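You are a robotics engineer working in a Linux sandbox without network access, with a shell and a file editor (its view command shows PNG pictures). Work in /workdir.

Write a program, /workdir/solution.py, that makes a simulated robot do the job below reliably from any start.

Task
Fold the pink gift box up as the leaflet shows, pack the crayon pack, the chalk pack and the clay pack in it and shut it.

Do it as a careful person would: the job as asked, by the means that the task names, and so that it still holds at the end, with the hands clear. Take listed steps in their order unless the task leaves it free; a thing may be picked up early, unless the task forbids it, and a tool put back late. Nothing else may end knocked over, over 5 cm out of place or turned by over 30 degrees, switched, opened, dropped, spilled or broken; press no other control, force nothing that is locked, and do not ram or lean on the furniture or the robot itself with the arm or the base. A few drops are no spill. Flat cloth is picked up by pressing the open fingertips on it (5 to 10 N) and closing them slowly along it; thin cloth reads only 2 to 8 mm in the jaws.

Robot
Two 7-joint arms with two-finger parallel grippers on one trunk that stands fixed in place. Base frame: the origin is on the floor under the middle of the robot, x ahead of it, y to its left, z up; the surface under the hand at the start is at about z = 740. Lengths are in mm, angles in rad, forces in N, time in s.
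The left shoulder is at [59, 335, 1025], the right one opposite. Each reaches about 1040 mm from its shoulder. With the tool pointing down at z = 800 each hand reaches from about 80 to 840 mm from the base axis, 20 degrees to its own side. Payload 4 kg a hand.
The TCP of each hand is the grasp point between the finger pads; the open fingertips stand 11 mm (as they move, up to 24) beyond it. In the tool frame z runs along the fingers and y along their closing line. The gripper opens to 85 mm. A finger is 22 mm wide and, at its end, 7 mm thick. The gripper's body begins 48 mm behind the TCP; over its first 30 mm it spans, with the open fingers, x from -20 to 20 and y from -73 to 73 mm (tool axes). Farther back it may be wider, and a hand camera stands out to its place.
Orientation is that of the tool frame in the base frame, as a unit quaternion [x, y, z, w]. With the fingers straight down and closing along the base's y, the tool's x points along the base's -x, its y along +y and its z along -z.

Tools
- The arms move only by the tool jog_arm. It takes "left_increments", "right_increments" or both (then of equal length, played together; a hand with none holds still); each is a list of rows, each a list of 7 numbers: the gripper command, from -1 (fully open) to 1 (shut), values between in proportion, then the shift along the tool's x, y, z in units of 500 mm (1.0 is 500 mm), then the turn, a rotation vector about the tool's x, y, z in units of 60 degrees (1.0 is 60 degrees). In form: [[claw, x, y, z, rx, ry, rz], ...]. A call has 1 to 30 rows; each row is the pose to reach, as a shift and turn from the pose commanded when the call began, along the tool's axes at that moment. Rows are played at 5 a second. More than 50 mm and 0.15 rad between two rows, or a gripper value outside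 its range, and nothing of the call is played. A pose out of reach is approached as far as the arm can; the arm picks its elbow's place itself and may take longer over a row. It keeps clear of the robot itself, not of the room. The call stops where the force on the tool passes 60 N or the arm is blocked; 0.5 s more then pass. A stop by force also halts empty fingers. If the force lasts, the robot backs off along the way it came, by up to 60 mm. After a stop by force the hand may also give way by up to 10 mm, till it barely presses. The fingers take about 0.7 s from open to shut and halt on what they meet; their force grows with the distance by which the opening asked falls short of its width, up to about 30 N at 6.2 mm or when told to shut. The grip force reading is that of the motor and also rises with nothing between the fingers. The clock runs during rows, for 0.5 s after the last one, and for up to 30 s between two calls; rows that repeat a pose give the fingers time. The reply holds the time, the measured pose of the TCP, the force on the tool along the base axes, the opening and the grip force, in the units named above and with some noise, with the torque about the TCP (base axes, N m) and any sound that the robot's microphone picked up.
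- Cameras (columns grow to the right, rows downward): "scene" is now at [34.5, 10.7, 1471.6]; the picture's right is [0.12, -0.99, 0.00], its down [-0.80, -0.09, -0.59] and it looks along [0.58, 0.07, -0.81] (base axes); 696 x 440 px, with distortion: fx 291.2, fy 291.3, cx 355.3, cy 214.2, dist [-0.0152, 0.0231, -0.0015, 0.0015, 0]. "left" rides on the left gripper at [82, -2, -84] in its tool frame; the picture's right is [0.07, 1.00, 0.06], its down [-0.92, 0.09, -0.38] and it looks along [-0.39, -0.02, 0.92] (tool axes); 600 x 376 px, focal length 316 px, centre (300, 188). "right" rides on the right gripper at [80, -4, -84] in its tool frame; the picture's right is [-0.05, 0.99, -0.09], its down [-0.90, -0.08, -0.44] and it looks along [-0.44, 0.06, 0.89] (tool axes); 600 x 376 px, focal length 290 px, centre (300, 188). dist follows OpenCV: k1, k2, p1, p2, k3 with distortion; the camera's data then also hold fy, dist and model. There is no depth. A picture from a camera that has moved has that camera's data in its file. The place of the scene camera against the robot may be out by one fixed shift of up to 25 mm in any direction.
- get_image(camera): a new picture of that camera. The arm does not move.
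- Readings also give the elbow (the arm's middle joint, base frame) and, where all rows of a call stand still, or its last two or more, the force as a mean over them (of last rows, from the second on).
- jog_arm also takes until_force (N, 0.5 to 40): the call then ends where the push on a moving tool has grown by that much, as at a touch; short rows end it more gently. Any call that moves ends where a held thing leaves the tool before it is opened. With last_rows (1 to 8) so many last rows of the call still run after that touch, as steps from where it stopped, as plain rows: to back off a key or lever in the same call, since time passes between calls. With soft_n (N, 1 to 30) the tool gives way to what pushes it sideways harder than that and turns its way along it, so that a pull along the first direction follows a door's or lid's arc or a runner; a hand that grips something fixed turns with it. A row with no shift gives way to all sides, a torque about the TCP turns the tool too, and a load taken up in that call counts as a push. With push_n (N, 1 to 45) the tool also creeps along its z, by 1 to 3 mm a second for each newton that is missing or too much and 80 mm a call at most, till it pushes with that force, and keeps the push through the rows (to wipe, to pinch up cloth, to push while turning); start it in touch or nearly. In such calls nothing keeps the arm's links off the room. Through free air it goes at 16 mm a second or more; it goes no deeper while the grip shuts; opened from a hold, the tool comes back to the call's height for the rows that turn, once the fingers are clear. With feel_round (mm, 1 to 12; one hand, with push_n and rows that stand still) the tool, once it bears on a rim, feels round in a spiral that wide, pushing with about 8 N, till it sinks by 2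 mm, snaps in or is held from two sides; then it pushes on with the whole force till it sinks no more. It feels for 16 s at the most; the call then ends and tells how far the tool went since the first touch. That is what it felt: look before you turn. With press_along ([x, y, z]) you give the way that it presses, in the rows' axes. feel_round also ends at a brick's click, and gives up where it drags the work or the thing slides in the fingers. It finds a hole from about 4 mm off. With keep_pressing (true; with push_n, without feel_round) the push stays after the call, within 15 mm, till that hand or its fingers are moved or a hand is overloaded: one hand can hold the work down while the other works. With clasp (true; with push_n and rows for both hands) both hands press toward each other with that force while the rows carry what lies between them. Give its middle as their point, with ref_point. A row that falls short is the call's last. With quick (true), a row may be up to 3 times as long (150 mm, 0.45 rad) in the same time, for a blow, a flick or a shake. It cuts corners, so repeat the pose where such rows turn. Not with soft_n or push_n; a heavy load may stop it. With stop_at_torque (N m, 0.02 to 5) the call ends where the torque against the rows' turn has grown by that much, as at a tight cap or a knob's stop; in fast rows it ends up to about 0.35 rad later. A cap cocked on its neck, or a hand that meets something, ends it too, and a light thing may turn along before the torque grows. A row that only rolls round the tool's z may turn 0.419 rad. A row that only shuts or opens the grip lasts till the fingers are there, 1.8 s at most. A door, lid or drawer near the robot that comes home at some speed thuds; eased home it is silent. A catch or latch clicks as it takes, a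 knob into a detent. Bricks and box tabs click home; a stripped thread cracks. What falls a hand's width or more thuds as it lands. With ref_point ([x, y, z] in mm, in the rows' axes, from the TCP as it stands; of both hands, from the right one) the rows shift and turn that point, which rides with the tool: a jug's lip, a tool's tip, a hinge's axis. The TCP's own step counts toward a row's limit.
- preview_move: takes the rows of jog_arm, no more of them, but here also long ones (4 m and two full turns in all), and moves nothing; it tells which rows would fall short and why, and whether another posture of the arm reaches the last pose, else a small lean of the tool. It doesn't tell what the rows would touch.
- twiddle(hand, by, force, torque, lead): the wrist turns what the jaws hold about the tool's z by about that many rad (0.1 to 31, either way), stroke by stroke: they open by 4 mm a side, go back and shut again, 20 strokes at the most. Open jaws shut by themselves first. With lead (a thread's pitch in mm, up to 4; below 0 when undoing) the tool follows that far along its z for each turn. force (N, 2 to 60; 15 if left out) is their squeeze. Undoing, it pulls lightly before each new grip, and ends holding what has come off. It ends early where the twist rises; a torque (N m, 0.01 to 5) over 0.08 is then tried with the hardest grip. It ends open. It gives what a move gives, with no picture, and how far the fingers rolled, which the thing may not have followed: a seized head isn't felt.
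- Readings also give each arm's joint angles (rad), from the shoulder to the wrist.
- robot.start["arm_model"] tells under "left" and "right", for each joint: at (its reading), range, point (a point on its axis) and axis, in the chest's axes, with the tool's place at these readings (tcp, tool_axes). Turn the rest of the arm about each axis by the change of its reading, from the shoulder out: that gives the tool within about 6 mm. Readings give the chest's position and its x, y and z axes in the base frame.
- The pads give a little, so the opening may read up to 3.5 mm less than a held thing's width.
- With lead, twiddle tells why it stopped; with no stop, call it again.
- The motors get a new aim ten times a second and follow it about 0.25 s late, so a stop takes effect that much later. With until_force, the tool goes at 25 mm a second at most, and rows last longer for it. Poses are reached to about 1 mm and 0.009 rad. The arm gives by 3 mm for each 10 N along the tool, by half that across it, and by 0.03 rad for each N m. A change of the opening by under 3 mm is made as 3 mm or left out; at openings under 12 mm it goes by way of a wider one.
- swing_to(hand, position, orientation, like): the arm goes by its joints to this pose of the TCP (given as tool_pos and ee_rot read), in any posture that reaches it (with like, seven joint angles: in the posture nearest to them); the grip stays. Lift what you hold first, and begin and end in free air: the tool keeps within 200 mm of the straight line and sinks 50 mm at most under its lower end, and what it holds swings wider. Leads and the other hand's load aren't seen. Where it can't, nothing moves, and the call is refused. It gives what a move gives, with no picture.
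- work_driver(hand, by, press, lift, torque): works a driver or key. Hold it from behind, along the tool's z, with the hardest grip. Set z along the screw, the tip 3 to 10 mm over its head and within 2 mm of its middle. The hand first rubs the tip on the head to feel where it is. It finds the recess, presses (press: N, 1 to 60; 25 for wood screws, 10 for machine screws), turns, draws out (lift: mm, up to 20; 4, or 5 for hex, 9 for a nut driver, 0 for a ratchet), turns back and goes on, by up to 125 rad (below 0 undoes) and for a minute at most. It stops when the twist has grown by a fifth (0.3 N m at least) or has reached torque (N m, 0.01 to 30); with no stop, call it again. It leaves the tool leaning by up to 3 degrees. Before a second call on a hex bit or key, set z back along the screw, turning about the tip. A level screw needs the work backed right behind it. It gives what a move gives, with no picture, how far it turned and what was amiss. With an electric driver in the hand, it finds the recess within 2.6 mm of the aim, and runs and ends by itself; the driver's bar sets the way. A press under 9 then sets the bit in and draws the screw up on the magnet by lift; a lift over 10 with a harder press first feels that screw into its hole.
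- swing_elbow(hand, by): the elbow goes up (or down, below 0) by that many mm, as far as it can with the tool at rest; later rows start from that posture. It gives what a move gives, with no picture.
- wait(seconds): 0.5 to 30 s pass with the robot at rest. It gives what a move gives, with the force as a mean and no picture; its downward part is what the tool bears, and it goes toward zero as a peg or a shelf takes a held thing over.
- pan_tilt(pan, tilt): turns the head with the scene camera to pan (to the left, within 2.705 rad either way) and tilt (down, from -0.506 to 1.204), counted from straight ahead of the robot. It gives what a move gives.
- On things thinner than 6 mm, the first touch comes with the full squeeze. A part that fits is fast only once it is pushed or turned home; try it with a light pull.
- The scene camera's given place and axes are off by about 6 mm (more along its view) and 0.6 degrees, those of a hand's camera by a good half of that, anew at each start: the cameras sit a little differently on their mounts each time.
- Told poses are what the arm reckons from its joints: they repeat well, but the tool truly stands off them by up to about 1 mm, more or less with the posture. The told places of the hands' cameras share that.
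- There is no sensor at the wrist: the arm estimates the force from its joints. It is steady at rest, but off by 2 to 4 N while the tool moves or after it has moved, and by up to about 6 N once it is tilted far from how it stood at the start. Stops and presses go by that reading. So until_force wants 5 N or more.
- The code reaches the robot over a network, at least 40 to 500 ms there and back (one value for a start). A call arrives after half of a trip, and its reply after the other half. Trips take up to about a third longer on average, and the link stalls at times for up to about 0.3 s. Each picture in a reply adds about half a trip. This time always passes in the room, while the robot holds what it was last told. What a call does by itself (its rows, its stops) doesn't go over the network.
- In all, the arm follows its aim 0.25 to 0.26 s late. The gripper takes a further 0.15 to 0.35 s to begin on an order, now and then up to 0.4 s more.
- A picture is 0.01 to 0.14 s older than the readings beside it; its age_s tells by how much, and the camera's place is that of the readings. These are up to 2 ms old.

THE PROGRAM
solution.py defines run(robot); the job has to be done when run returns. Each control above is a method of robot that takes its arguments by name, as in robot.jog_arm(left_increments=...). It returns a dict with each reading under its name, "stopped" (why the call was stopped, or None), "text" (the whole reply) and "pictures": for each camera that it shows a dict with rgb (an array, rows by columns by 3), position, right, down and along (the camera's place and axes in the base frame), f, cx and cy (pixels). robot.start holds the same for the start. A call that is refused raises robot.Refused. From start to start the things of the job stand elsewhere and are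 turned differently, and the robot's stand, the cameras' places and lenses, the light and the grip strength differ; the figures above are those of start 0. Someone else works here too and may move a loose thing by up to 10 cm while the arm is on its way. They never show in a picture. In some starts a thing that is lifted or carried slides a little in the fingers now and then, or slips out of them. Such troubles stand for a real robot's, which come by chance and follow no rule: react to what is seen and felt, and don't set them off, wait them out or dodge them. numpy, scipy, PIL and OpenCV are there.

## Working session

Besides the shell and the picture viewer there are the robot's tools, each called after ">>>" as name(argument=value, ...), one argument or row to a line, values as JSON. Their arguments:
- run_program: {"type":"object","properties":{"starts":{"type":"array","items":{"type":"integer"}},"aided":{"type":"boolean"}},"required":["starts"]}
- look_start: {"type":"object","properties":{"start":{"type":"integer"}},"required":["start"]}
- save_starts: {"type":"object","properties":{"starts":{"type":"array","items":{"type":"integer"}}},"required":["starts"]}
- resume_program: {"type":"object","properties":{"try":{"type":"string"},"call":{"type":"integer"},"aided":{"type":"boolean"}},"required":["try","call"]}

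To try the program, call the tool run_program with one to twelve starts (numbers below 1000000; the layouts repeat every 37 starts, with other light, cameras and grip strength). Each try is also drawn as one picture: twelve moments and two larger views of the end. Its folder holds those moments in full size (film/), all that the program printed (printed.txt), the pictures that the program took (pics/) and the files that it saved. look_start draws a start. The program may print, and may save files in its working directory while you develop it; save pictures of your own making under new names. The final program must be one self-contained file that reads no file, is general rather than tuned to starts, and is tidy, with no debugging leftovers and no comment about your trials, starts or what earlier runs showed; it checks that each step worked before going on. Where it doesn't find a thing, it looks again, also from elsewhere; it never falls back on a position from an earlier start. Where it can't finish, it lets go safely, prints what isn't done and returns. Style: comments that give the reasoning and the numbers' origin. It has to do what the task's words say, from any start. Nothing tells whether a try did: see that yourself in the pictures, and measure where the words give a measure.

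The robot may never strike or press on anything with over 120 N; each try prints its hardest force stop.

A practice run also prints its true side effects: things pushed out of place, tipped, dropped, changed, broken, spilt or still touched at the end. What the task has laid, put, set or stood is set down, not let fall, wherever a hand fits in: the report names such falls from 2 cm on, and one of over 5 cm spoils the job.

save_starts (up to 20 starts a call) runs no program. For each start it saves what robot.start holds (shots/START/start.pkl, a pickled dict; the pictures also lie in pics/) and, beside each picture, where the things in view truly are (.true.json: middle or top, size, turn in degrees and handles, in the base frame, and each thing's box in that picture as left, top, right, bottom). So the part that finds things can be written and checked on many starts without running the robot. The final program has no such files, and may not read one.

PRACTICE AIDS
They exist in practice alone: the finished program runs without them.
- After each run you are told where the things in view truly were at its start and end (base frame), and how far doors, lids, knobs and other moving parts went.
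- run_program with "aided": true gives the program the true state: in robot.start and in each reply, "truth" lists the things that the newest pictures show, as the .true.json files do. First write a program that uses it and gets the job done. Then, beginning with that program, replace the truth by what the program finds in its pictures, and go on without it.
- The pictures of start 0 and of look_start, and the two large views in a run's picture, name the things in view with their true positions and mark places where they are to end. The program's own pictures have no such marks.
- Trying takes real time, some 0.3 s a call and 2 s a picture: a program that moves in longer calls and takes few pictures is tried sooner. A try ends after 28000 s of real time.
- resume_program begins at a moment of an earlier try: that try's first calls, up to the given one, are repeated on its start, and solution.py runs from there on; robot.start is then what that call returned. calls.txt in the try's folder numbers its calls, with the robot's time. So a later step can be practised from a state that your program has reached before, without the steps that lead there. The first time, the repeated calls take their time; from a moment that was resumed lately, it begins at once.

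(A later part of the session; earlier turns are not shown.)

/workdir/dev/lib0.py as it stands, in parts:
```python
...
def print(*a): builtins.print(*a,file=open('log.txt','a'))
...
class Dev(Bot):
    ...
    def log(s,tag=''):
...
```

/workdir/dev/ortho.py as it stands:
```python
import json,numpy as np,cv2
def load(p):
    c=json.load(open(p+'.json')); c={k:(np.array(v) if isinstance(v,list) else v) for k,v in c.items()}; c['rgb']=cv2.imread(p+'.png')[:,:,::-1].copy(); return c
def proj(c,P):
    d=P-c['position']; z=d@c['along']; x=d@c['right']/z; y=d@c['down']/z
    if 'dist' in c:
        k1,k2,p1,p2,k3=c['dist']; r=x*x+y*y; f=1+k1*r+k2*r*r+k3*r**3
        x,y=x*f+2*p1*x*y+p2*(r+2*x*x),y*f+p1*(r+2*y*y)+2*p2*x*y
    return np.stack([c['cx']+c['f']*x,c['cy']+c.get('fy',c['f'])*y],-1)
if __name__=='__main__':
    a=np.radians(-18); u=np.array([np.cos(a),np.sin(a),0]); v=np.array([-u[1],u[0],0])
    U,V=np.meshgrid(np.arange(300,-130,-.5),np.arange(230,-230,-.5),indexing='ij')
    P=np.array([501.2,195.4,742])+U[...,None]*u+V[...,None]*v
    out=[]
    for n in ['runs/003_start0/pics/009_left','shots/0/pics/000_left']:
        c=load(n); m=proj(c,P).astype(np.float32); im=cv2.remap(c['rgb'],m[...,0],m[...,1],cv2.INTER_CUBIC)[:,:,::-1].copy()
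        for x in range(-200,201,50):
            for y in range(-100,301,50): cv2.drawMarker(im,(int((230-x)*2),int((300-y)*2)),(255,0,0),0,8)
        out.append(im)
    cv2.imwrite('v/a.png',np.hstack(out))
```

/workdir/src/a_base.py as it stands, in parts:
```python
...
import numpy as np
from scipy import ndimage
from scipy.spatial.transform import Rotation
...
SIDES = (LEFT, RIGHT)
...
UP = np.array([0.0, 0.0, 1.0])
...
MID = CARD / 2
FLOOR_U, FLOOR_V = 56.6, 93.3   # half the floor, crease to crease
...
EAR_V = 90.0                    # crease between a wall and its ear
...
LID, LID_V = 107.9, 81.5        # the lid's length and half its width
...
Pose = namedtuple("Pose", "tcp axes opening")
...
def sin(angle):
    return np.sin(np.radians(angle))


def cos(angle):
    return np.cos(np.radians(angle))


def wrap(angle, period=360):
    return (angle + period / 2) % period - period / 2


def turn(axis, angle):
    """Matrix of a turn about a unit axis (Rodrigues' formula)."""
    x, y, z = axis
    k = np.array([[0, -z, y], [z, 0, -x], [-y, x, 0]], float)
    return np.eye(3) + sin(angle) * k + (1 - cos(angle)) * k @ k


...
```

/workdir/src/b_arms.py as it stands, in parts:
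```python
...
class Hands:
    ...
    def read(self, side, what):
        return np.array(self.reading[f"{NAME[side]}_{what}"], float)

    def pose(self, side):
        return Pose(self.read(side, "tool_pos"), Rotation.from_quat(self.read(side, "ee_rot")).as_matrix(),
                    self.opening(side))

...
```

View /workdir/v/a.png

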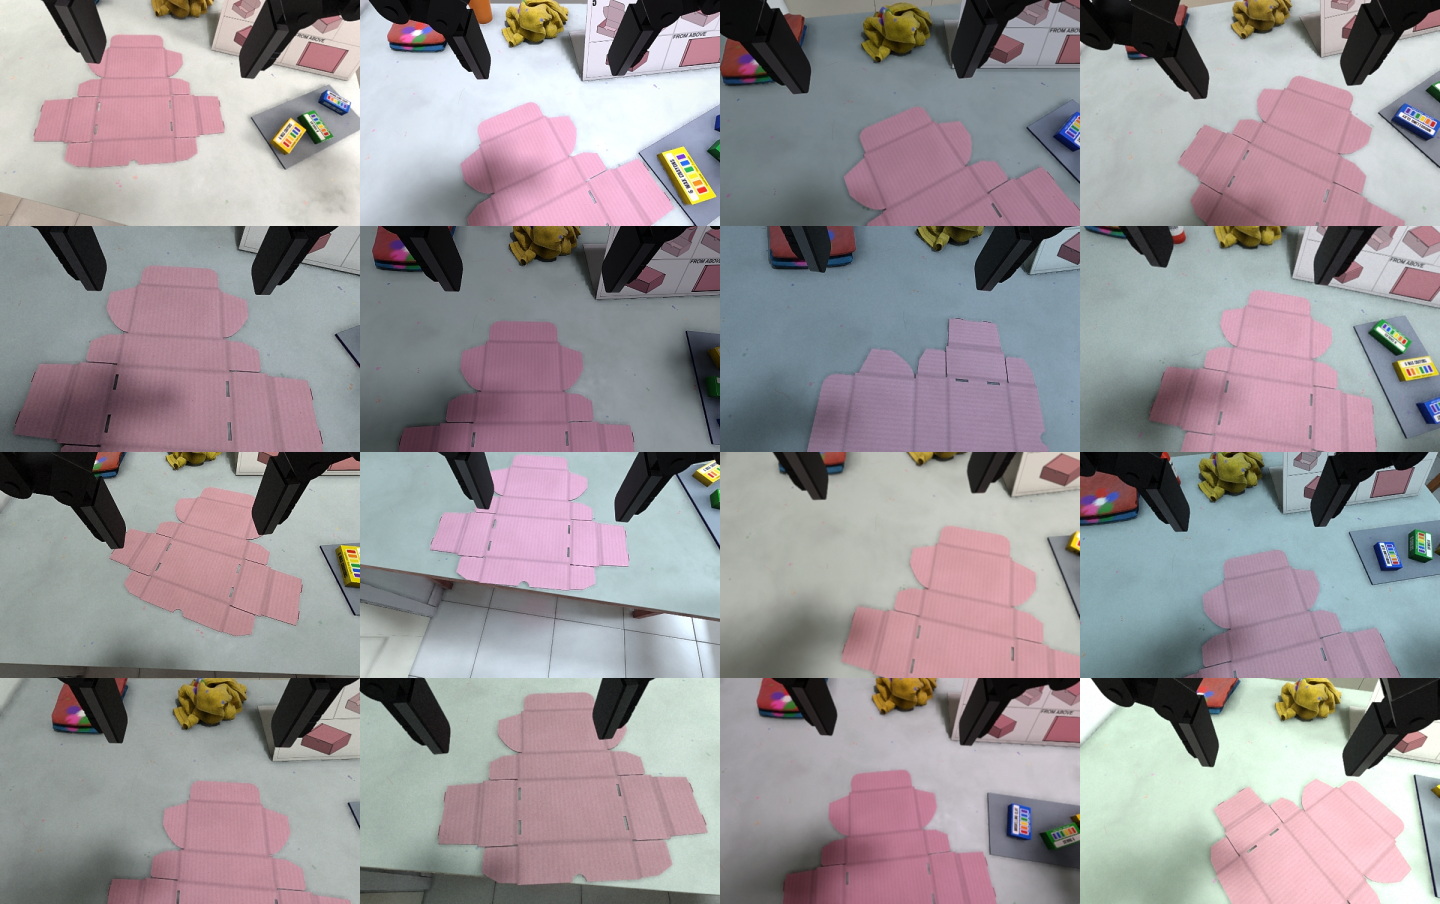

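```bash
cd /workdir && cat > src/c_vision.py <<'E'


# ---------------------------------------------------------------- the box as a model

Panel = namedtuple("Panel", "parent crease outward outline")
FRONT, BACK = -1, 1


def blank_panels():
    """Each panel with its crease and its outline (u, v) on the flat blank."""
    def arc(centre, radii, start, end):
        return [(centre[0] + radii[0] * cos(a), centre[1] + radii[1] * sin(a)) for a in np.linspace(start, end, 5)]

    def both_sides(half):
        return half + [(u, -v) for u, v in half[::-1]]

    def both_ends(half):
        return half + [(-u, v) for u, v in half[::-1]]

    panels = {
        "floor": Panel(None, 0, (0, 0), both_sides([(-FLOOR_U, FLOOR_V), (FLOOR_U, FLOOR_V)])),
        "front": Panel("floor", FLOOR_U, (-1, 0),
                       both_sides([(-FLOOR_U, EAR_V), (-114.2, EAR_V), (-114.2, 10), (-105, 4)])),
        "back": Panel("floor", FLOOR_U, (1, 0), both_sides([(FLOOR_U, EAR_V), (114.6, EAR_V)])),
        "lid": Panel("back", 114.6, (1, 0), both_sides([(114.6, LID_V), (222.5, LID_V)])),
        "tuck": Panel("lid", 222.5, (1, 0), both_sides([(222.5, 76), *arc((252.5, 56), (20, 20), 90, 0)])),
    }
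    for side in SIDES:
        def add(name, parent, crease, outline):
            panels[name, side] = Panel(parent, crease, (0, side), [(u, side * v) for u, v in outline])

        for end, wall in ((FRONT, "front"), (BACK, "back")):
            ear = ((59, EAR_V), (59, 140), (96, 140), (111, 115), (111, EAR_V))
            add(wall + " ear", wall, EAR_V, [(end * u, v) for u, v in ear])
        add("outer", "floor", FLOOR_V, both_ends([(57, FLOOR_V), (57, 151.3)]))
        add("top", ("outer", side), 151.3, both_ends([(53.5, 151.3), (53.5, 157.8)]))
        add("inner", ("top", side), 157.8, both_ends([(53, 157.8), (50, 212.5)]))
        add("wing", "lid", LID_V, [(115, LID_V), *arc((165, 84), (50, 46), 180, 90), (198, 130), (215, LID_V)])
    return panels


PANELS = blank_panels()


def along_outline(outline, spacing=5):
    """Points on a closed outline, clear of its corners, and its outward normal at each."""
    corners = np.array(outline, float)
    sense = np.sign(cv2.contourArea(corners.astype(np.float32), oriented=True))
    points, normals = [], []
    for a, b in zip(corners, np.roll(corners, -1, axis=0)):
        length = np.linalg.norm(b - a)
        for t in np.linspace(0, 1, int(length / spacing) + 1)[1:-1]:
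            points.append(a + t * (b - a))
            normals.append(sense * np.array([b[1] - a[1], a[0] - b[0]]) / length)
    return np.array(points), np.array(normals)


class Box:
    """Where the box stands, and by how much its creases are folded."""

    def __init__(self, place, yaw, folds=()):
        self.place, self.yaw, self.folds = np.array(place, float), yaw, dict(folds)
        self.axes = turn(UP, yaw)

    def moved(self, x, y, yaw):
        return Box(self.place + (x, y, 0), self.yaw + yaw, self.folds)

    def folded(self, folds):
        return Box(self.place, self.yaw, {**self.folds, **folds})

    def to_base(self, points):
        return self.place + np.asarray(points, float) @ self.axes.T

    def from_base(self, points):
        return (points - self.place) @ self.axes

    def pose_to_base(self, pose):
        return Pose(self.to_base(pose.tcp), self.axes @ pose.axes, pose.opening)

    def pose_from_base(self, pose):
        return Pose(self.from_base(pose.tcp), self.axes.T @ pose.axes, pose.opening)

    def on_face(self, name, flat, eye):
        """Blank points (u, v) of a panel in the box frame, on the face turned to the eye."""
        points, normal = np.c_[flat, np.zeros(len(flat))], UP
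        while name != "floor":
            parent, crease, (u, v), _ = PANELS[name]
            hinge, fold = crease * np.array([u, v, 0]), turn((v, -u, 0), self.folds.get(name, 0))
            points, normal, name = hinge + (points - hinge) @ fold.T, fold @ normal, parent
        return points + MID * (UP + normal * np.sign(normal @ (self.from_base(eye) - points[0])))


# ---------------------------------------------------------------- pictures

class View:
    """A picture and its camera. mount corrects the camera's told pose: a shift (mm)
    and a turn (degrees) along the camera's own axes."""

    def __init__(self, picture, mount=np.zeros(6)):
        self.picture = picture
        axes = np.column_stack([picture["right"], picture["down"], picture["along"]])
        self.place = picture["position"] + axes @ mount[:3]
        self.axes = axes @ cv2.Rodrigues(np.radians(mount[3:]))[0]

    def project(self, points):
        picture = self.picture
        x, y, z = np.moveaxis((points - self.place) @ self.axes, -1, 0)
        x, y = (np.clip(c / np.maximum(z, 1), -20, 20) for c in (x, y))
        k1, k2, p1, p2, k3 = picture.get("dist", np.zeros(5))
        r = np.minimum(x * x + y * y, 2.5)      # the polynomial only holds within the picture
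        gain = 1 + k1 * r + k2 * r ** 2 + k3 * r ** 3
        x, y = (x * gain + 2 * p1 * x * y + p2 * (r + 2 * x * x),
                y * gain + 2 * p2 * x * y + p1 * (r + 2 * y * y))
        return np.stack([picture["cx"] + picture["f"] * x, picture["cy"] + picture.get("fy", picture["f"]) * y], -1)

    def colours(self, pixels):
        """The colours at a 2-D array of pixels; NaN outside the picture."""
        return pick(self.picture["rgb"], pixels)

    def plan_view(self, grid):
        return self.colours(self.project(grid.points))


def pick(image, pixels):
    pixels = np.clip(pixels, -9, 9999).astype(np.float32)
    return cv2.remap(image.astype(np.float32), pixels, None, cv2.INTER_LINEAR, borderValue=(np.nan,) * 3)


class Grid:
    """Square cells on a level plane round a point; rows run along x, columns along y."""

    def __init__(self, centre, radius, cell):
        steps = np.arange(-(radius // cell), radius // cell + 1) * cell
        x, y = np.meshgrid(steps, steps, indexing="ij")
        self.points, self.cell = np.stack([x, y, 0 * x], -1) + np.array(centre, float), cell

    def cells(self, points):
        """Column and row of points."""
        return (points - self.points[0, 0])[..., 1::-1] / self.cell

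    def paint(self, polygons):
        return paint(self.points.shape, [self.cells(p) for p in polygons])


def paint(shape, polygons):
    mask = np.zeros(shape[:2], np.uint8)
    for polygon in polygons:
        cv2.fillPoly(mask, [np.round(16 * polygon).astype(np.int32)], 1, shift=4)
    return mask


def tints(rgb):
    """log(red / green) and log(blue / green), which shadows leave as they are."""
    red, green, blue = np.moveaxis(np.log(rgb + 8), -1, 0)
    return red - green, blue - green


# Whatever the colour cast, the card's red tint lies this much above the grey table's.
PINK = 0.3


def faces(box, eye):
    return [box.to_base(box.on_face(name, panel.outline, eye)) for name, panel in PANELS.items()]


def find_blank(view, centre, radius):
    """Search a plan view for the flat blank's shape, at any turn. None if it isn't there."""
    grid, patch = Grid(centre, radius + 300, 6), Grid((0, 0, 0), 312, 6)
    red, blue = (tint - np.nanmedian(tint) for tint in tints(view.plan_view(grid)))
    # Wood and orange things are red too, but lack blue. The unseen counts as undecided.
    pink = np.nan_to_num(np.clip(np.minimum(red, blue + 0.25) / PINK, 0, 1), nan=0.3).astype(np.float32)
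    best, box = 0.4, None
    for yaw in range(-180, 180, 4):
        shape = patch.paint(faces(Box((0, 0, 0), yaw), UP))
        border = cv2.dilate(shape, np.ones((11, 11))) - shape
        contrast = cv2.filter2D(pink, -1, shape / shape.sum() - border / border.sum())
        if contrast.max() > best:
            best, box = contrast.max(), Box(grid.points.reshape(-1, 3)[contrast.argmax()], yaw)
    return box and locate(view, box, PANELS)


def outline_in_view(view, box, name):
    """Points on a panel's outline (box frame), their pixels and the normals there."""
    flat, outward = along_outline(PANELS[name].outline)
    points = box.on_face(name, flat, view.place)
    pixels = view.project(box.to_base(points))
    ahead, out = (view.project(box.to_base(box.on_face(name, flat + step, view.place))) - pixels
                  for step in (outward[:, ::-1] * (1, -1), outward))
    normals = ahead[:, ::-1] * (1, -1) / (np.linalg.norm(ahead, axis=1, keepdims=True) + 1e-9)
    return points, pixels, normals * np.sign((normals * out).sum(1, keepdims=True))


def edge_marks(view, box, names, reach):
    """Where these panels should stand out against the table, look for the step from pink
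    to grey, up to reach pixels away. Gives model points, found pixels and normals."""
    points, pixels, normals = map(np.vstack, zip(*(outline_in_view(view, box, name) for name in names)))
    offsets = np.arange(-reach - 4, reach + 4.1, 0.25)
    lines = pixels[:, None] + offsets[:, None] * normals[:, None]
    model = pick(paint(view.picture["rgb"].shape, [view.project(f) for f in faces(box, view.place)]), lines)
    rgb = view.colours(lines)
    keep = (np.isfinite(rgb).all(axis=(1, 2)) & (model[:, offsets > 2] == 0).all(1)
            & (model[:, (offsets > -5) & (offsets < -2)] > 0).all(1))
    if not keep.any():
        return points[keep], pixels[keep], normals[keep]
    points, lines, normals, rgb = points[keep], lines[keep], normals[keep], rgb[keep]
    # The excess of red falls off evenly over a blurred edge, to black as well as to grey.
    tint = tints(rgb)[0]
    grey = np.median(tint[:, -1])
    fall = -ndimage.gaussian_filter1d(rgb[..., 0] - np.exp(grey) * rgb[..., 1], 4, axis=1, order=1)
    each, at = np.arange(len(fall)), 16 + fall[:, 16:-16].argmax(1)
    inside, outside = (each, at - 16), (each, at + 16)
    seen = ((tint[inside] - tint[outside] > 0.4 * PINK) & (abs(offsets[at]) < reach)
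            & (rgb[outside][:, 1] > 0.5 * rgb[inside][:, 1]))       # else a black finger hides it
    return points[seen], lines[each, at][seen], normals[seen]


def misfit(view, box, marks):
    points, pixels, normals = marks
    return ((view.project(box.to_base(points)) - pixels) * normals).sum(1)


def locate(view, box, names):
    """The box's place and turn from the outline of these panels. None if it doesn't fit."""
    for reach in (14, 7, 3):
        marks = edge_marks(view, box, names, reach)
        if len(marks[0]) < 30:
            return None
        fit = least_squares(lambda x: misfit(view, box.moved(*x), marks), np.zeros(3),
                            loss="cauchy", f_scale=reach / 5)
        box = box.moved(*fit.x)
    return box if np.median(abs(fit.fun)) < 1 else None


def calibrate(box, pictures):
    """The flat blank's pose and both hand cameras' mounts, from (side, picture) pairs.

    A mount's error turns with the hand and the blank does not, so pictures at several
    spins tell the two apart. The mounts are known to about 4 mm and 0.4 degrees.
    """
    spread = np.tile([4, 4, 4, 0.4, 0.4, 0.4], 2)

    def unpack(x):
        mounts = dict(zip(SIDES, np.split(x[3:] * spread, 2)))
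        return box.moved(*x[:3]), mounts, [View(picture, mounts[side]) for side, picture in pictures]

    def errors(x):
        blank, _, views = unpack(x)
        return np.concatenate([misfit(v, blank, m) for v, m in zip(views, marks)] + [x[3:]])

    x = np.zeros(15)
    for reach in (14, 7, 3):
        blank, _, views = unpack(x)
        marks = [edge_marks(view, blank, PANELS, reach) for view in views]
        fit = least_squares(errors, x, loss="soft_l1", f_scale=reach / 6)
        x = fit.x
    if min(len(m[0]) for m in marks) < 60 or np.percentile(abs(fit.fun), 80) > 1.2:
        return None
    return unpack(x)[:2]
E
sed -i 's/^from scipy import ndimage/from scipy import ndimage\nfrom scipy.optimize import least_squares/' src/a_base.py
cat > dev/vlib.py <<'E'
import sys,json,glob,pickle,time; sys.path.insert(0,'/workdir/dev')
from ortho import load
for f in sorted(glob.glob('/workdir/src/*.py')): exec(compile(open(f).read(),f,'exec'))
def things(s):
    T={}
    for f in glob.glob(f'/workdir/shots/{s}/pics/*.true.json'): T.update({t['name']:t for t in json.load(open(f))['things']})
    return T
def truebox(s):
    t=things(s)['pink gift box']; return Box([*t['centre'][:2],(t['centre'][2]-1.5+t['foot_top_z'][0])/2],t['yaw']+90)
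def sheet(ims,cols,fn='/workdir/v/a.png'):
    ims=list(ims)
    while len(ims)%cols: ims.append(ims[0]*0)
    cv2.imwrite(fn,np.vstack([np.hstack(ims[i:i+cols]) for i in range(0,len(ims),cols)])[:,:,::-1])
E
cat > /tmp/t.py <<'E'
exec(open('/workdir/dev/vlib.py').read())
R={}
for s in range(37):
    tb=truebox(s); o=f'{s}'
    for cam in('scene','left'):
        v=View(load(f'/workdir/shots/{s}/pics/000_{cam}')); t=time.time(); b=find_blank(v,(500,100,tb.place[2]),400)
        o+=' | None' if b is None else f" | {(b.place-tb.place)[:2].round(1)} {wrap(b.yaw-tb.yaw):.1f} {time.time()-t:.1f}s"
        if b and cam=='left':
            x=np.zeros(6)
            for reach in(7,3,3):
                m=edge_marks(View(v.picture,x),b,PANELS,reach); f=least_squares(lambda x:misfit(View(v.picture,x),b,m),x,loss='soft_l1',f_scale=.5); x=f.x
            o+=f" n{len(m[0])} med{np.median(abs(f.fun)):.2f} {x.round(1)}"
            for p,r in zip(m[0],f.fun): R.setdefault((round(p[0],1),round(abs(p[1]),1)),[]).append(-r*np.linalg.norm(b.to_base(p)-v.place)/v.picture['f'])
    print(o)
print(' '.join(f"{k[0]:.0f},{k[1]:.0f}:{np.median(r):.1f}" for k,r in R.items() if len(r)>5))
E
python3 /tmp/t.py
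```

```text
0 | None | [-1.6 -4.4] 0.3 0.3s n206 med0.47 [-1.  -2.1 -0.6 -0.3  0.1  0. ]
1 | [-0.3  0.8] -0.7 0.3s | [ 2.6 -3.4] 0.1 0.3s n155 med0.25 [ 1.5 -1.2  3.7 -0.1 -0.2 -0. ]
2 | [ -0.4 -16.2] -0.1 0.3s | [ 3.5 -0.1] 0.5 0.3s n142 med0.27 [-2.3  1.   6.1  0.   0.3 -0.2]
3 | [8.9 3. ] -0.9 0.3s | [1.9 2.7] -0.2 0.3s n210 med0.28 [ 2.3 -1.4  6.4 -0.1 -0.4 -0.2]
4 | [19.7 12. ] -0.8 0.3s | [ 4.8 -2.7] -0.3 0.3s n123 med0.26 [-2.5 -0.   7.6  0.   0.1 -0.2]
5 | [-0.8 -2.4] -0.7 0.3s | [3.3 2.9] 0.2 0.3s n107 med0.24 [ 5.1  0.9  1.9  0.1 -0.7 -0.1]
6 | [-3.4  8.6] 0.8 0.3s | [-0.9 -3.3] 0.4 0.3s n120 med0.24 [ 0.8 -1.2  3.1 -0.2 -0.2  0.2]
7 | [ 9.1 14.2] -1.4 0.3s | [-2.9 -1.1] -0.8 0.3s n163 med0.27 [ 0.8  2.  -0.2  0.3 -0.1 -0. ]
8 | [13.3  6.6] -0.6 0.3s | [-0.3  2.9] -0.9 0.3s n102 med0.24 [ 5.5 -5.   7.2 -0.7 -1.   0.4]
9 | [14.1  5.4] -0.3 0.3s | [-2.1  0.7] 0.1 0.3s n210 med0.39 [-0.9 -1.3  5.6  0.2  0.3  0.2]
10 | [11.8 -6.4] -0.2 0.3s | [ 0.3 -7.4] 0.3 0.3s n160 med0.27 [-1.9 -0.3  2.9 -0.   0.2 -0. ]
11 | [14.8  8. ] 0.4 0.3s | [-4.9  6.4] 0.4 0.3s n200 med0.49 [-0.9 -3.5  6.  -0.   0.3  0.1]
12 | [16.7  0.3] 0.8 0.3s | None
13 | [7.3 2.8] 0.3 0.3s | [0.8 3.1] -0.0 0.3s n123 med0.25 [-1.4 -1.3  2.8 -0.1  0.2 -0.1]
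14 | [17.1  2.4] 0.2 0.3s | None
15 | None | [-2.9 -0.4] -0.0 0.3s n179 med0.49 [ 3.  -2.3  0.2 -0.3 -0.3 -0. ]
16 | [-2.2  4.4] 0.2 0.3s | [9.4 3.9] -1.4 0.3s n145 med0.31 [ 3.5  3.6 12.3 -0.1 -0.4  0.6]
17 | [-9.5  6.8] 1.4 0.3s | [2.7 2.2] 0.8 0.3s n123 med0.25 [ 2.9  0.5  3.5  0.2 -0.3 -0.2]
18 | [15. -8.] -0.1 0.3s | [0.5 0.6] -0.3 0.3s n114 med0.29 [-1.   0.1  4.  -0.1  0.2  0.1]
19 | [ 6.1 11.6] 1.3 0.3s | [3.1 4. ] 0.2 0.3s n123 med0.25 [ 5.3  2.2  2.8  0.4 -0.7 -0. ]
20 | [11.4 10.3] -0.4 0.3s | [ 2.  -4.4] -0.2 0.3s n174 med0.28 [-4.   4.8  2.4  0.7  0.3  0.1]
21 | [16.9  0.1] -0.0 0.3s | [8.3 7.5] -1.3 0.3s n160 med0.27 [ 3.8  4.2 14.7 -0.  -0.3  0.7]
22 | [11.2 -1.8] -0.1 0.3s | [6.4 3.1] 0.3 0.3s n144 med0.27 [-2.3  5.3  8.1  0.5  0.1  0.1]
23 | [1.2 3.2] 0.2 0.3s | [9.7 0.3] 0.8 0.3s n98 med0.23 [ 5.7  2.7 13.4 -0.  -0.2 -0.8]
24 | [ -1.5 -18.8] -0.0 0.3s | [ 0.8 -0.1] -0.4 0.3s n190 med0.26 [ 4.4  0.1  3.5  0.1 -0.6 -0.2]
25 | [ 14.8 -16. ] -0.2 0.3s | [ 1.9 -1.7] 0.0 0.3s n174 med0.28 [ 1.4  0.2  3.8  0.  -0.3 -0. ]
26 | [  6.3 -12.8] 0.1 0.3s | [3.5 2.4] -0.4 0.3s n123 med0.24 [ 3.2  0.8  8.7 -0.  -0.2 -0.2]
27 | [-0.9  8.7] -0.3 0.3s | [ 6.9 -0.6] -0.3 0.3s n134 med0.26 [-2.3  0.6  3.8  0.2  0.3  0.1]
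28 | [6.9 9.4] 0.3 0.3s | [-5.  -5.4] 0.2 0.3s n159 med0.24 [-1.2 -2.5 -3.3 -0.3  0.2 -0.2]
29 | None | [0.5 0.6] -0.7 0.3s n117 med0.27 [ 0.5 -0.7  4.4 -0.  -0.1 -0.2]
30 | [7.8 3.3] -0.1 0.3s | [0.3 2.5] -0.1 0.3s n225 med0.50 [-0.8 -1.4  4.9  0.1 -0.1 -0.2]
31 | [17.4 12.9] -0.5 0.3s | [2.6 4.7] -0.5 0.3s n116 med0.24 [ 6.7 -3.1 -2.9 -0.4 -0.9 -0.1]
32 | [ 5.5 -0.5] 0.9 0.3s | None
33 | [-2.1  1.1] 0.9 0.3s | [3.7 3.7] -0.1 0.3s n113 med0.29 [ 2.9 -3.5 11.4 -0.5 -0.4  0. ]
34 | [14.5  2.6] 0.0 0.3s | [-0.8  1.5] -0.3 0.3s n209 med0.50 [-1.8  1.2 -1.   0.1  0.3  0. ]
35 | [-6.1 25.8] -0.1 0.3s | [4.1 2.1] 0.7 0.3s n138 med0.26 [ 1.3  2.1  4.6  0.3 -0.  -0.3]
36 | [-7.6  3.3] -0.0 0.3s | [-2.1 -3. ] -0.7 0.3s n143 med0.25 [-5.5  1.   0.6  0.2  0.7  0.1]
-114,85:-0.6 -114,80:-0.6 -114,75:-0.6 -114,70:-0.6 -114,65:-0.6 -114,60:-0.4 -114,55:-0.6 -114,50:-0.6 -114,45:-0.4 -114,40:-0.6 -114,35:-0.5 -114,30:-0.3 -114,25:-0.6 -114,20:-0.5 -114,15:-0.6 -110,7:-2.3 217,82:0.4 228,76:0.4 232,76:0.4 238,76:0.4 242,76:0.5 248,76:0.5 272,51:0.0 272,46:0.0 272,41:0.0 272,36:0.0 272,30:0.0 272,26:0.0 272,20:0.0 272,15:0.0 272,10:0.0 272,5:0.0 272,0:0.0 -64,140:0.5 -70,140:0.7 -75,140:0.7 -80,140:0.7 -85,140:0.7 -91,140:0.7 -99,135:0.3 -102,130:0.0 -105,125:-0.0 -108,120:-0.3 -111,110:-0.7 -111,105:-0.3 -111,100:0.2 -111,95:0.6 64,140:0.6 70,140:0.7 75,140:0.7 80,140:0.7 85,140:0.7 91,140:0.7 99,135:-0.4 102,130:-0.4 105,125:-0.7 108,120:-0.8 111,110:-1.3 57,146:0.3 -57,146:1.0 53,163:-0.0 52,169:-0.0 52,174:0.0 52,180:0.0 52,185:0.0 51,191:0.0 51,196:0.0 51,202:0.0 50,207:0.0 45,212:-1.0 40,212:-0.3 35,212:1.3 30,212:1.3 25,212:1.4 20,212:1.2 15,212:-0.9 10,212:-0.9 5,212:-1.0 0,212:-1.0 -5,212:-1.0 -10,212:-0.8 -15,212:-1.0 -20,212:0.7 -25,212:1.5 -30,212:1.6 -35,212:1.7 -40,212:0.0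 -45,212:-1.0 -50,207:0.7 -51,202:0.7 -51,196:0.7 -51,191:0.7 -52,185:0.6 -52,180:0.6 -52,174:0.6 -52,169:0.7 -53,163:0.7 152,128:-3.6 159,129:-1.3 170,130:-0.6 176,130:-0.7 182,130:-0.7 187,130:-0.7 192,130:-0.7 200,125:-0.1 201,120:-0.0 203,115:-0.0 205,111:0.0 206,106:0.0 208,101:0.0 210,96:0.0 212,91:0.0 213,86:0.0 57,141:0.4 111,105:-0.7
```

```bash
cd /workdir && cat > /tmp/t2.py <<'E'
exec(open('/workdir/dev/vlib.py').read())
U,V=np.meshgrid(np.arange(-125,282,1/3),np.arange(225,-1,-1/3)); acc=[]
for s in range(37):
    tb=truebox(s); v=View(load(f'/workdir/shots/{s}/pics/000_left')); b=tb
    x=np.zeros(6)
    for reach in(14,7,3,3):
        m=edge_marks(View(v.picture,x),b,PANELS,reach); f=least_squares(lambda x:misfit(View(v.picture,x),b,m),x,loss='soft_l1',f_scale=.5); x=f.x
    if len(m[0])<150: continue
    v=View(v.picture,x)
    for k in(1,-1): acc.append(v.colours(v.project(b.to_base(np.stack([U,k*V,0*U+3],-1)))))
im=np.nanmean(acc,0); t=im[...,0]-im[...,1]; im=np.dstack([np.clip((t+20)*3.3,0,255)]*3).astype(np.uint8)
for p in PANELS.values():
    cv2.polylines(im,[np.round(16*np.array([((u+125)*3,(225-v)*3) for u,v in p.outline])).astype(np.int32)],True,(255,0,0),1,cv2.LINE_AA,4)
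sheet([im],1)
E
python3 /tmp/t2.py
```

```text
(no output)
```

View /workdir/v/a.png

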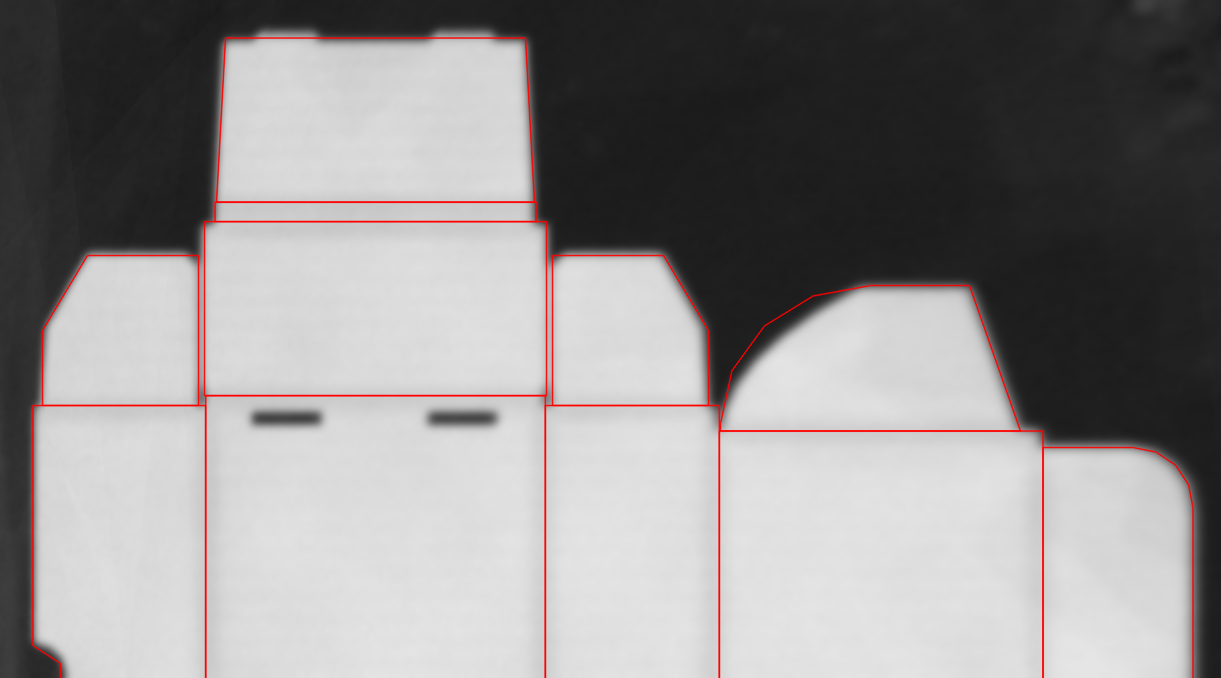

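```bash
cd /workdir && python3 - <<'E'
p='src/c_vision.py'; s=open(p).read()
s=s.replace("(-114.2, EAR_V), (-114.2, 10), (-105, 4)","(-113.8, EAR_V), (-113.8, 10), (-107, 7), (-104, 2)")
s=s.replace("((59, EAR_V), (59, 140), (96, 140), (111, 115), (111, EAR_V))","((59, EAR_V), (59, 140.5), (96, 140.5), (110, 115), (111.5, EAR_V))")
s=s.replace("both_ends([(57, FLOOR_V), (57, 151.3)])","both_ends([(57.5, FLOOR_V), (57.5, 151.3)])")
s=s.replace('''        add("inner", ("top", side), 157.8, both_ends([(53, 157.8), (50, 212.5)]))
        add("wing", "lid", LID_V, [(115, LID_V), *arc((165, 84), (50, 46), 180, 90), (198, 130), (215, LID_V)])
''','''        tab = ((40, 211.6), (39, 214.2), (20, 214.2), (19, 211.6))
        add("inner", ("top", side), 157.8, both_ends([(53.4, 157.8), (50.4, 211.6), *tab]))
        bow = ((116, LID_V), (120, 96), (131, 110), (146, 121.5), (164, 129.5))
        add("wing", "lid", LID_V, [*bow, (198.4, 129.5), (215.3, LID_V)])
''')
s=s.replace('''    def arc(centre, radii, start, end):
        return [(centre[0] + radii[0] * cos(a), centre[1] + radii[1] * sin(a)) for a in np.linspace(start, end, 5)]

''','')
s=s.replace('''both_sides([(222.5, 76), *arc((252.5, 56), (20, 20), 90, 0)])),''','''
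                      both_sides([(222.5, 76.4), (254, 76.4), (262, 74), (268, 69), (272, 62), (272.8, 55)])),''').replace("(1, 0), \n","(1, 0),\n")
open(p,'w').write(s)
E
python3 /tmp/t.py | grep -E 'None|:' 
```

```text
0 | None | [-1.6 -4.2] 0.3 0.3s n202 med0.21 [-0.1 -1.6 -0.5 -0.2  0.   0. ]
4 | [19.4 11.4] -0.8 0.3s | None
6 | None | [-1.5 -2.8] 0.4 0.3s n123 med0.04 [ 1.3 -2.5  2.2 -0.3 -0.2  0.1]
12 | None | [-5.4  0.5] 0.5 0.3s n156 med0.02 [-3.2  0.2  5.   0.1  0.5  0.1]
22 | [10.8 -1.7] -0.3 0.3s | None
23 | [0.5 3.5] 0.3 0.3s | None
29 | None | [-0.2  0.5] -0.7 0.3s n119 med0.07 [ 0.3 -0.9  3.6 -0.  -0.1 -0.2]
32 | [ 5.3 -0.2] 1.0 0.3s | None
35 | None | [3.4 1.4] 0.6 0.3s n137 med0.01 [ 0.8  1.7  4.5  0.3 -0.1 -0.2]
-114,85:-0.3 -114,80:-0.4 -114,75:-0.3 -114,70:-0.3 -114,65:-0.3 -114,60:-0.3 -114,55:-0.3 -114,50:-0.3 -114,45:-0.3 -114,40:-0.3 -114,35:-0.3 -114,30:-0.3 -114,25:-0.3 -114,20:-0.3 -114,15:-0.3 217,82:0.6 228,76:0.0 233,76:0.0 238,76:0.0 244,76:0.0 249,76:0.0 273,50:0.0 273,45:0.0 273,40:0.0 273,35:0.0 273,30:0.0 273,25:0.0 273,20:0.0 273,15:0.0 273,10:0.0 273,5:0.0 273,0:0.0 -64,140:0.0 -70,140:0.3 -75,140:0.3 -80,140:0.3 -85,140:0.3 -91,140:0.3 -99,135:-0.0 -102,130:0.0 -104,125:0.0 -107,120:0.3 -110,110:-0.2 -111,105:-0.0 -111,100:-0.0 -111,95:0.0 64,140:0.0 70,140:0.3 75,140:0.3 80,140:0.3 85,140:0.3 91,140:0.3 99,135:-0.3 102,130:-0.2 104,125:-0.0 107,120:0.0 110,110:-0.4 111,105:-0.3 111,100:-0.3 58,146:-0.0 -58,146:0.3 53,163:-0.3 53,169:-0.3 52,174:-0.3 52,179:-0.3 52,185:-0.0 52,190:-0.0 51,196:-0.0 51,201:-0.0 51,206:-0.0 45,212:0.0 33,214:-0.3 26,214:-0.3 14,212:0.1 8,212:0.0 3,212:0.1 -3,212:0.0 -8,212:0.0 -14,212:0.0 -26,214:-0.2 -33,214:-0.0 -45,212:0.1 -51,206:0.0 -51,201:0.0 -51,196:0.0 -52,190:0.0 -52,185:-0.0 -52,179:-0.0 -52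,174:-0.0 -53,169:-0.0 -53,163:0.0 124,101:-0.3 127,105:-0.3 136,114:-0.7 141,118:-1.0 152,124:-0.3 158,127:0.4 170,130:-0.0 176,130:0.0 181,130:-0.0 187,130:-0.0 193,130:-0.0 200,125:-0.0 202,120:-0.0 204,115:-0.0 205,110:-0.0 207,106:-0.0 208,101:0.0 210,96:-0.0 212,91:0.0 214,86:0.0 111,95:-0.3
```

```bash
cd /workdir && python3 - <<'E'
p='src/c_vision.py'; s=open(p).read()
a=s.index("def locate(view"); 
s=s[:a]+'''def best_fit(errors, x, scale):
    """Gauss-Newton steps in which errors well over scale hardly count."""
    for _ in range(10):
        error = errors(x)
        slopes = np.column_stack([(errors(x + step) - error) / 0.01 for step in 0.01 * np.eye(len(x))])
        weighted = slopes.T / (1 + (error / scale) ** 2)
        x = x - np.linalg.solve(weighted @ slopes + 0.1 * np.eye(len(x)), weighted @ error)
    return x


REACHES = (20, 12, 6, 3)        # pixels; each round searches closer to the last fit


def locate(view, box, names):
    """The box's place and turn from the outline of these panels. None if it doesn't fit."""
    for reach in REACHES:
        marks = edge_marks(view, box, names, reach)
        if len(marks[0]) < 25:
            return None
        box = box.moved(*best_fit(lambda x: misfit(view, box.moved(*x), marks), np.zeros(3), reach / 4))
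    return box if np.median(abs(misfit(view, box, marks))) < 1 else None


def calibrate(box, pictures):
    """The flat blank's pose and both hand cameras' mounts, from (side, picture) pairs.

    A mount's error turns with the hand and the blank does not, so pictures at several
    spins tell the two apart. The mounts are known to about 4 mm and 0.4 degrees.
    """
    spread = np.tile([4, 4, 4, 0.4, 0.4, 0.4], 2)

    def unpack(x):
        mounts = dict(zip(SIDES, np.split(x[3:] * spread, 2)))
        return box.moved(*x[:3]), mounts, [View(picture, mounts[side]) for side, picture in pictures]

    def errors(x):
        blank, _, views = unpack(x)
        return np.concatenate([misfit(v, blank, m) for v, m in zip(views, marks)] + [x[3:]])

    x = np.zeros(15)
    for reach in REACHES:
        blank, _, views = unpack(x)
        marks = [edge_marks(view, blank, PANELS, reach) for view in views]
        x = best_fit(errors, x, reach / 4)
    if min(len(m[0]) for m in marks) < 60 or np.percentile(abs(errors(x)), 80) > 1.2:
        return None
    return unpack(x)[:2]
'''
open(p,'w').write(s)
E
sed -i '/least_squares/d' src/a_base.py; sed -i '1a from scipy.optimize import least_squares' dev/vlib.py
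python3 /tmp/t.py | grep -E 'None'
cat > /tmp/t3.py <<'E'
exec(open('/workdir/dev/vlib.py').read())
ims=[]
for s in (0,3,6,8,12,14,15,17,25,26,30,34):
    tb=truebox(s); v=View(load(f'/workdir/shots/{s}/pics/000_scene')); g=Grid((550,100,tb.place[2]),600,4)
    rgb=v.plan_view(g); L=cv2.GaussianBlur(np.log(np.nan_to_num(rgb)+8),(0,0),.8)
    # local detail: difference from a wider blur
    d=abs(L-cv2.GaussianBlur(L,(0,0),2.5)).max(2)
    im=np.hstack([np.nan_to_num(rgb),np.dstack([np.clip(d*5000,0,255)]*3)]).astype(np.uint8); im[:,301:][d>.02]=(255,0,0)
    ims.append(im[::-1,::-1][40:-40])
sheet(ims,3)
E
python3 /tmp/t3.py
```

```text
0 | None | [-1.6 -4.2] 0.3 0.3s n202 med0.21 [-0.1 -1.7 -0.5 -0.2  0.   0. ]
2 | [  0.  -15.2] -0.1 0.3s | None
4 | [19.6 11.1] -0.8 0.3s | None
6 | None | [-1.6 -2.8] 0.4 0.3s n123 med0.03 [ 1.2 -2.5  2.2 -0.3 -0.2  0.1]
12 | None | [-5.4  0.4] 0.5 0.3s n156 med0.04 [-3.2  0.4  5.   0.2  0.5  0.2]
16 | [-1.3  5.5] 0.2 0.3s | None
21 | [16.7  0.8] 0.2 0.3s | None
22 | [10.6 -1.8] -0.3 0.3s | None
23 | [-5.6 11.8] -0.4 0.3s | None
29 | None | [-0.2  0.5] -0.7 0.3s n119 med0.05 [ 0.6 -1.3  3.5 -0.1 -0.1 -0.2]
32 | [ 5.4 -0.1] 1.0 0.3s | None
33 | [-2.1  2. ] 0.8 0.3s | None
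35 | None | [3.3 1.7] 0.5 0.3s n137 med0.02 [ 1.4  1.6  4.4  0.3 -0.2 -0.2]
36 | None | [-2.3 -2.9] -0.8 0.3s n148 med0.21 [-3.9 -0.1  1.   0.   0.5  0.1]
```

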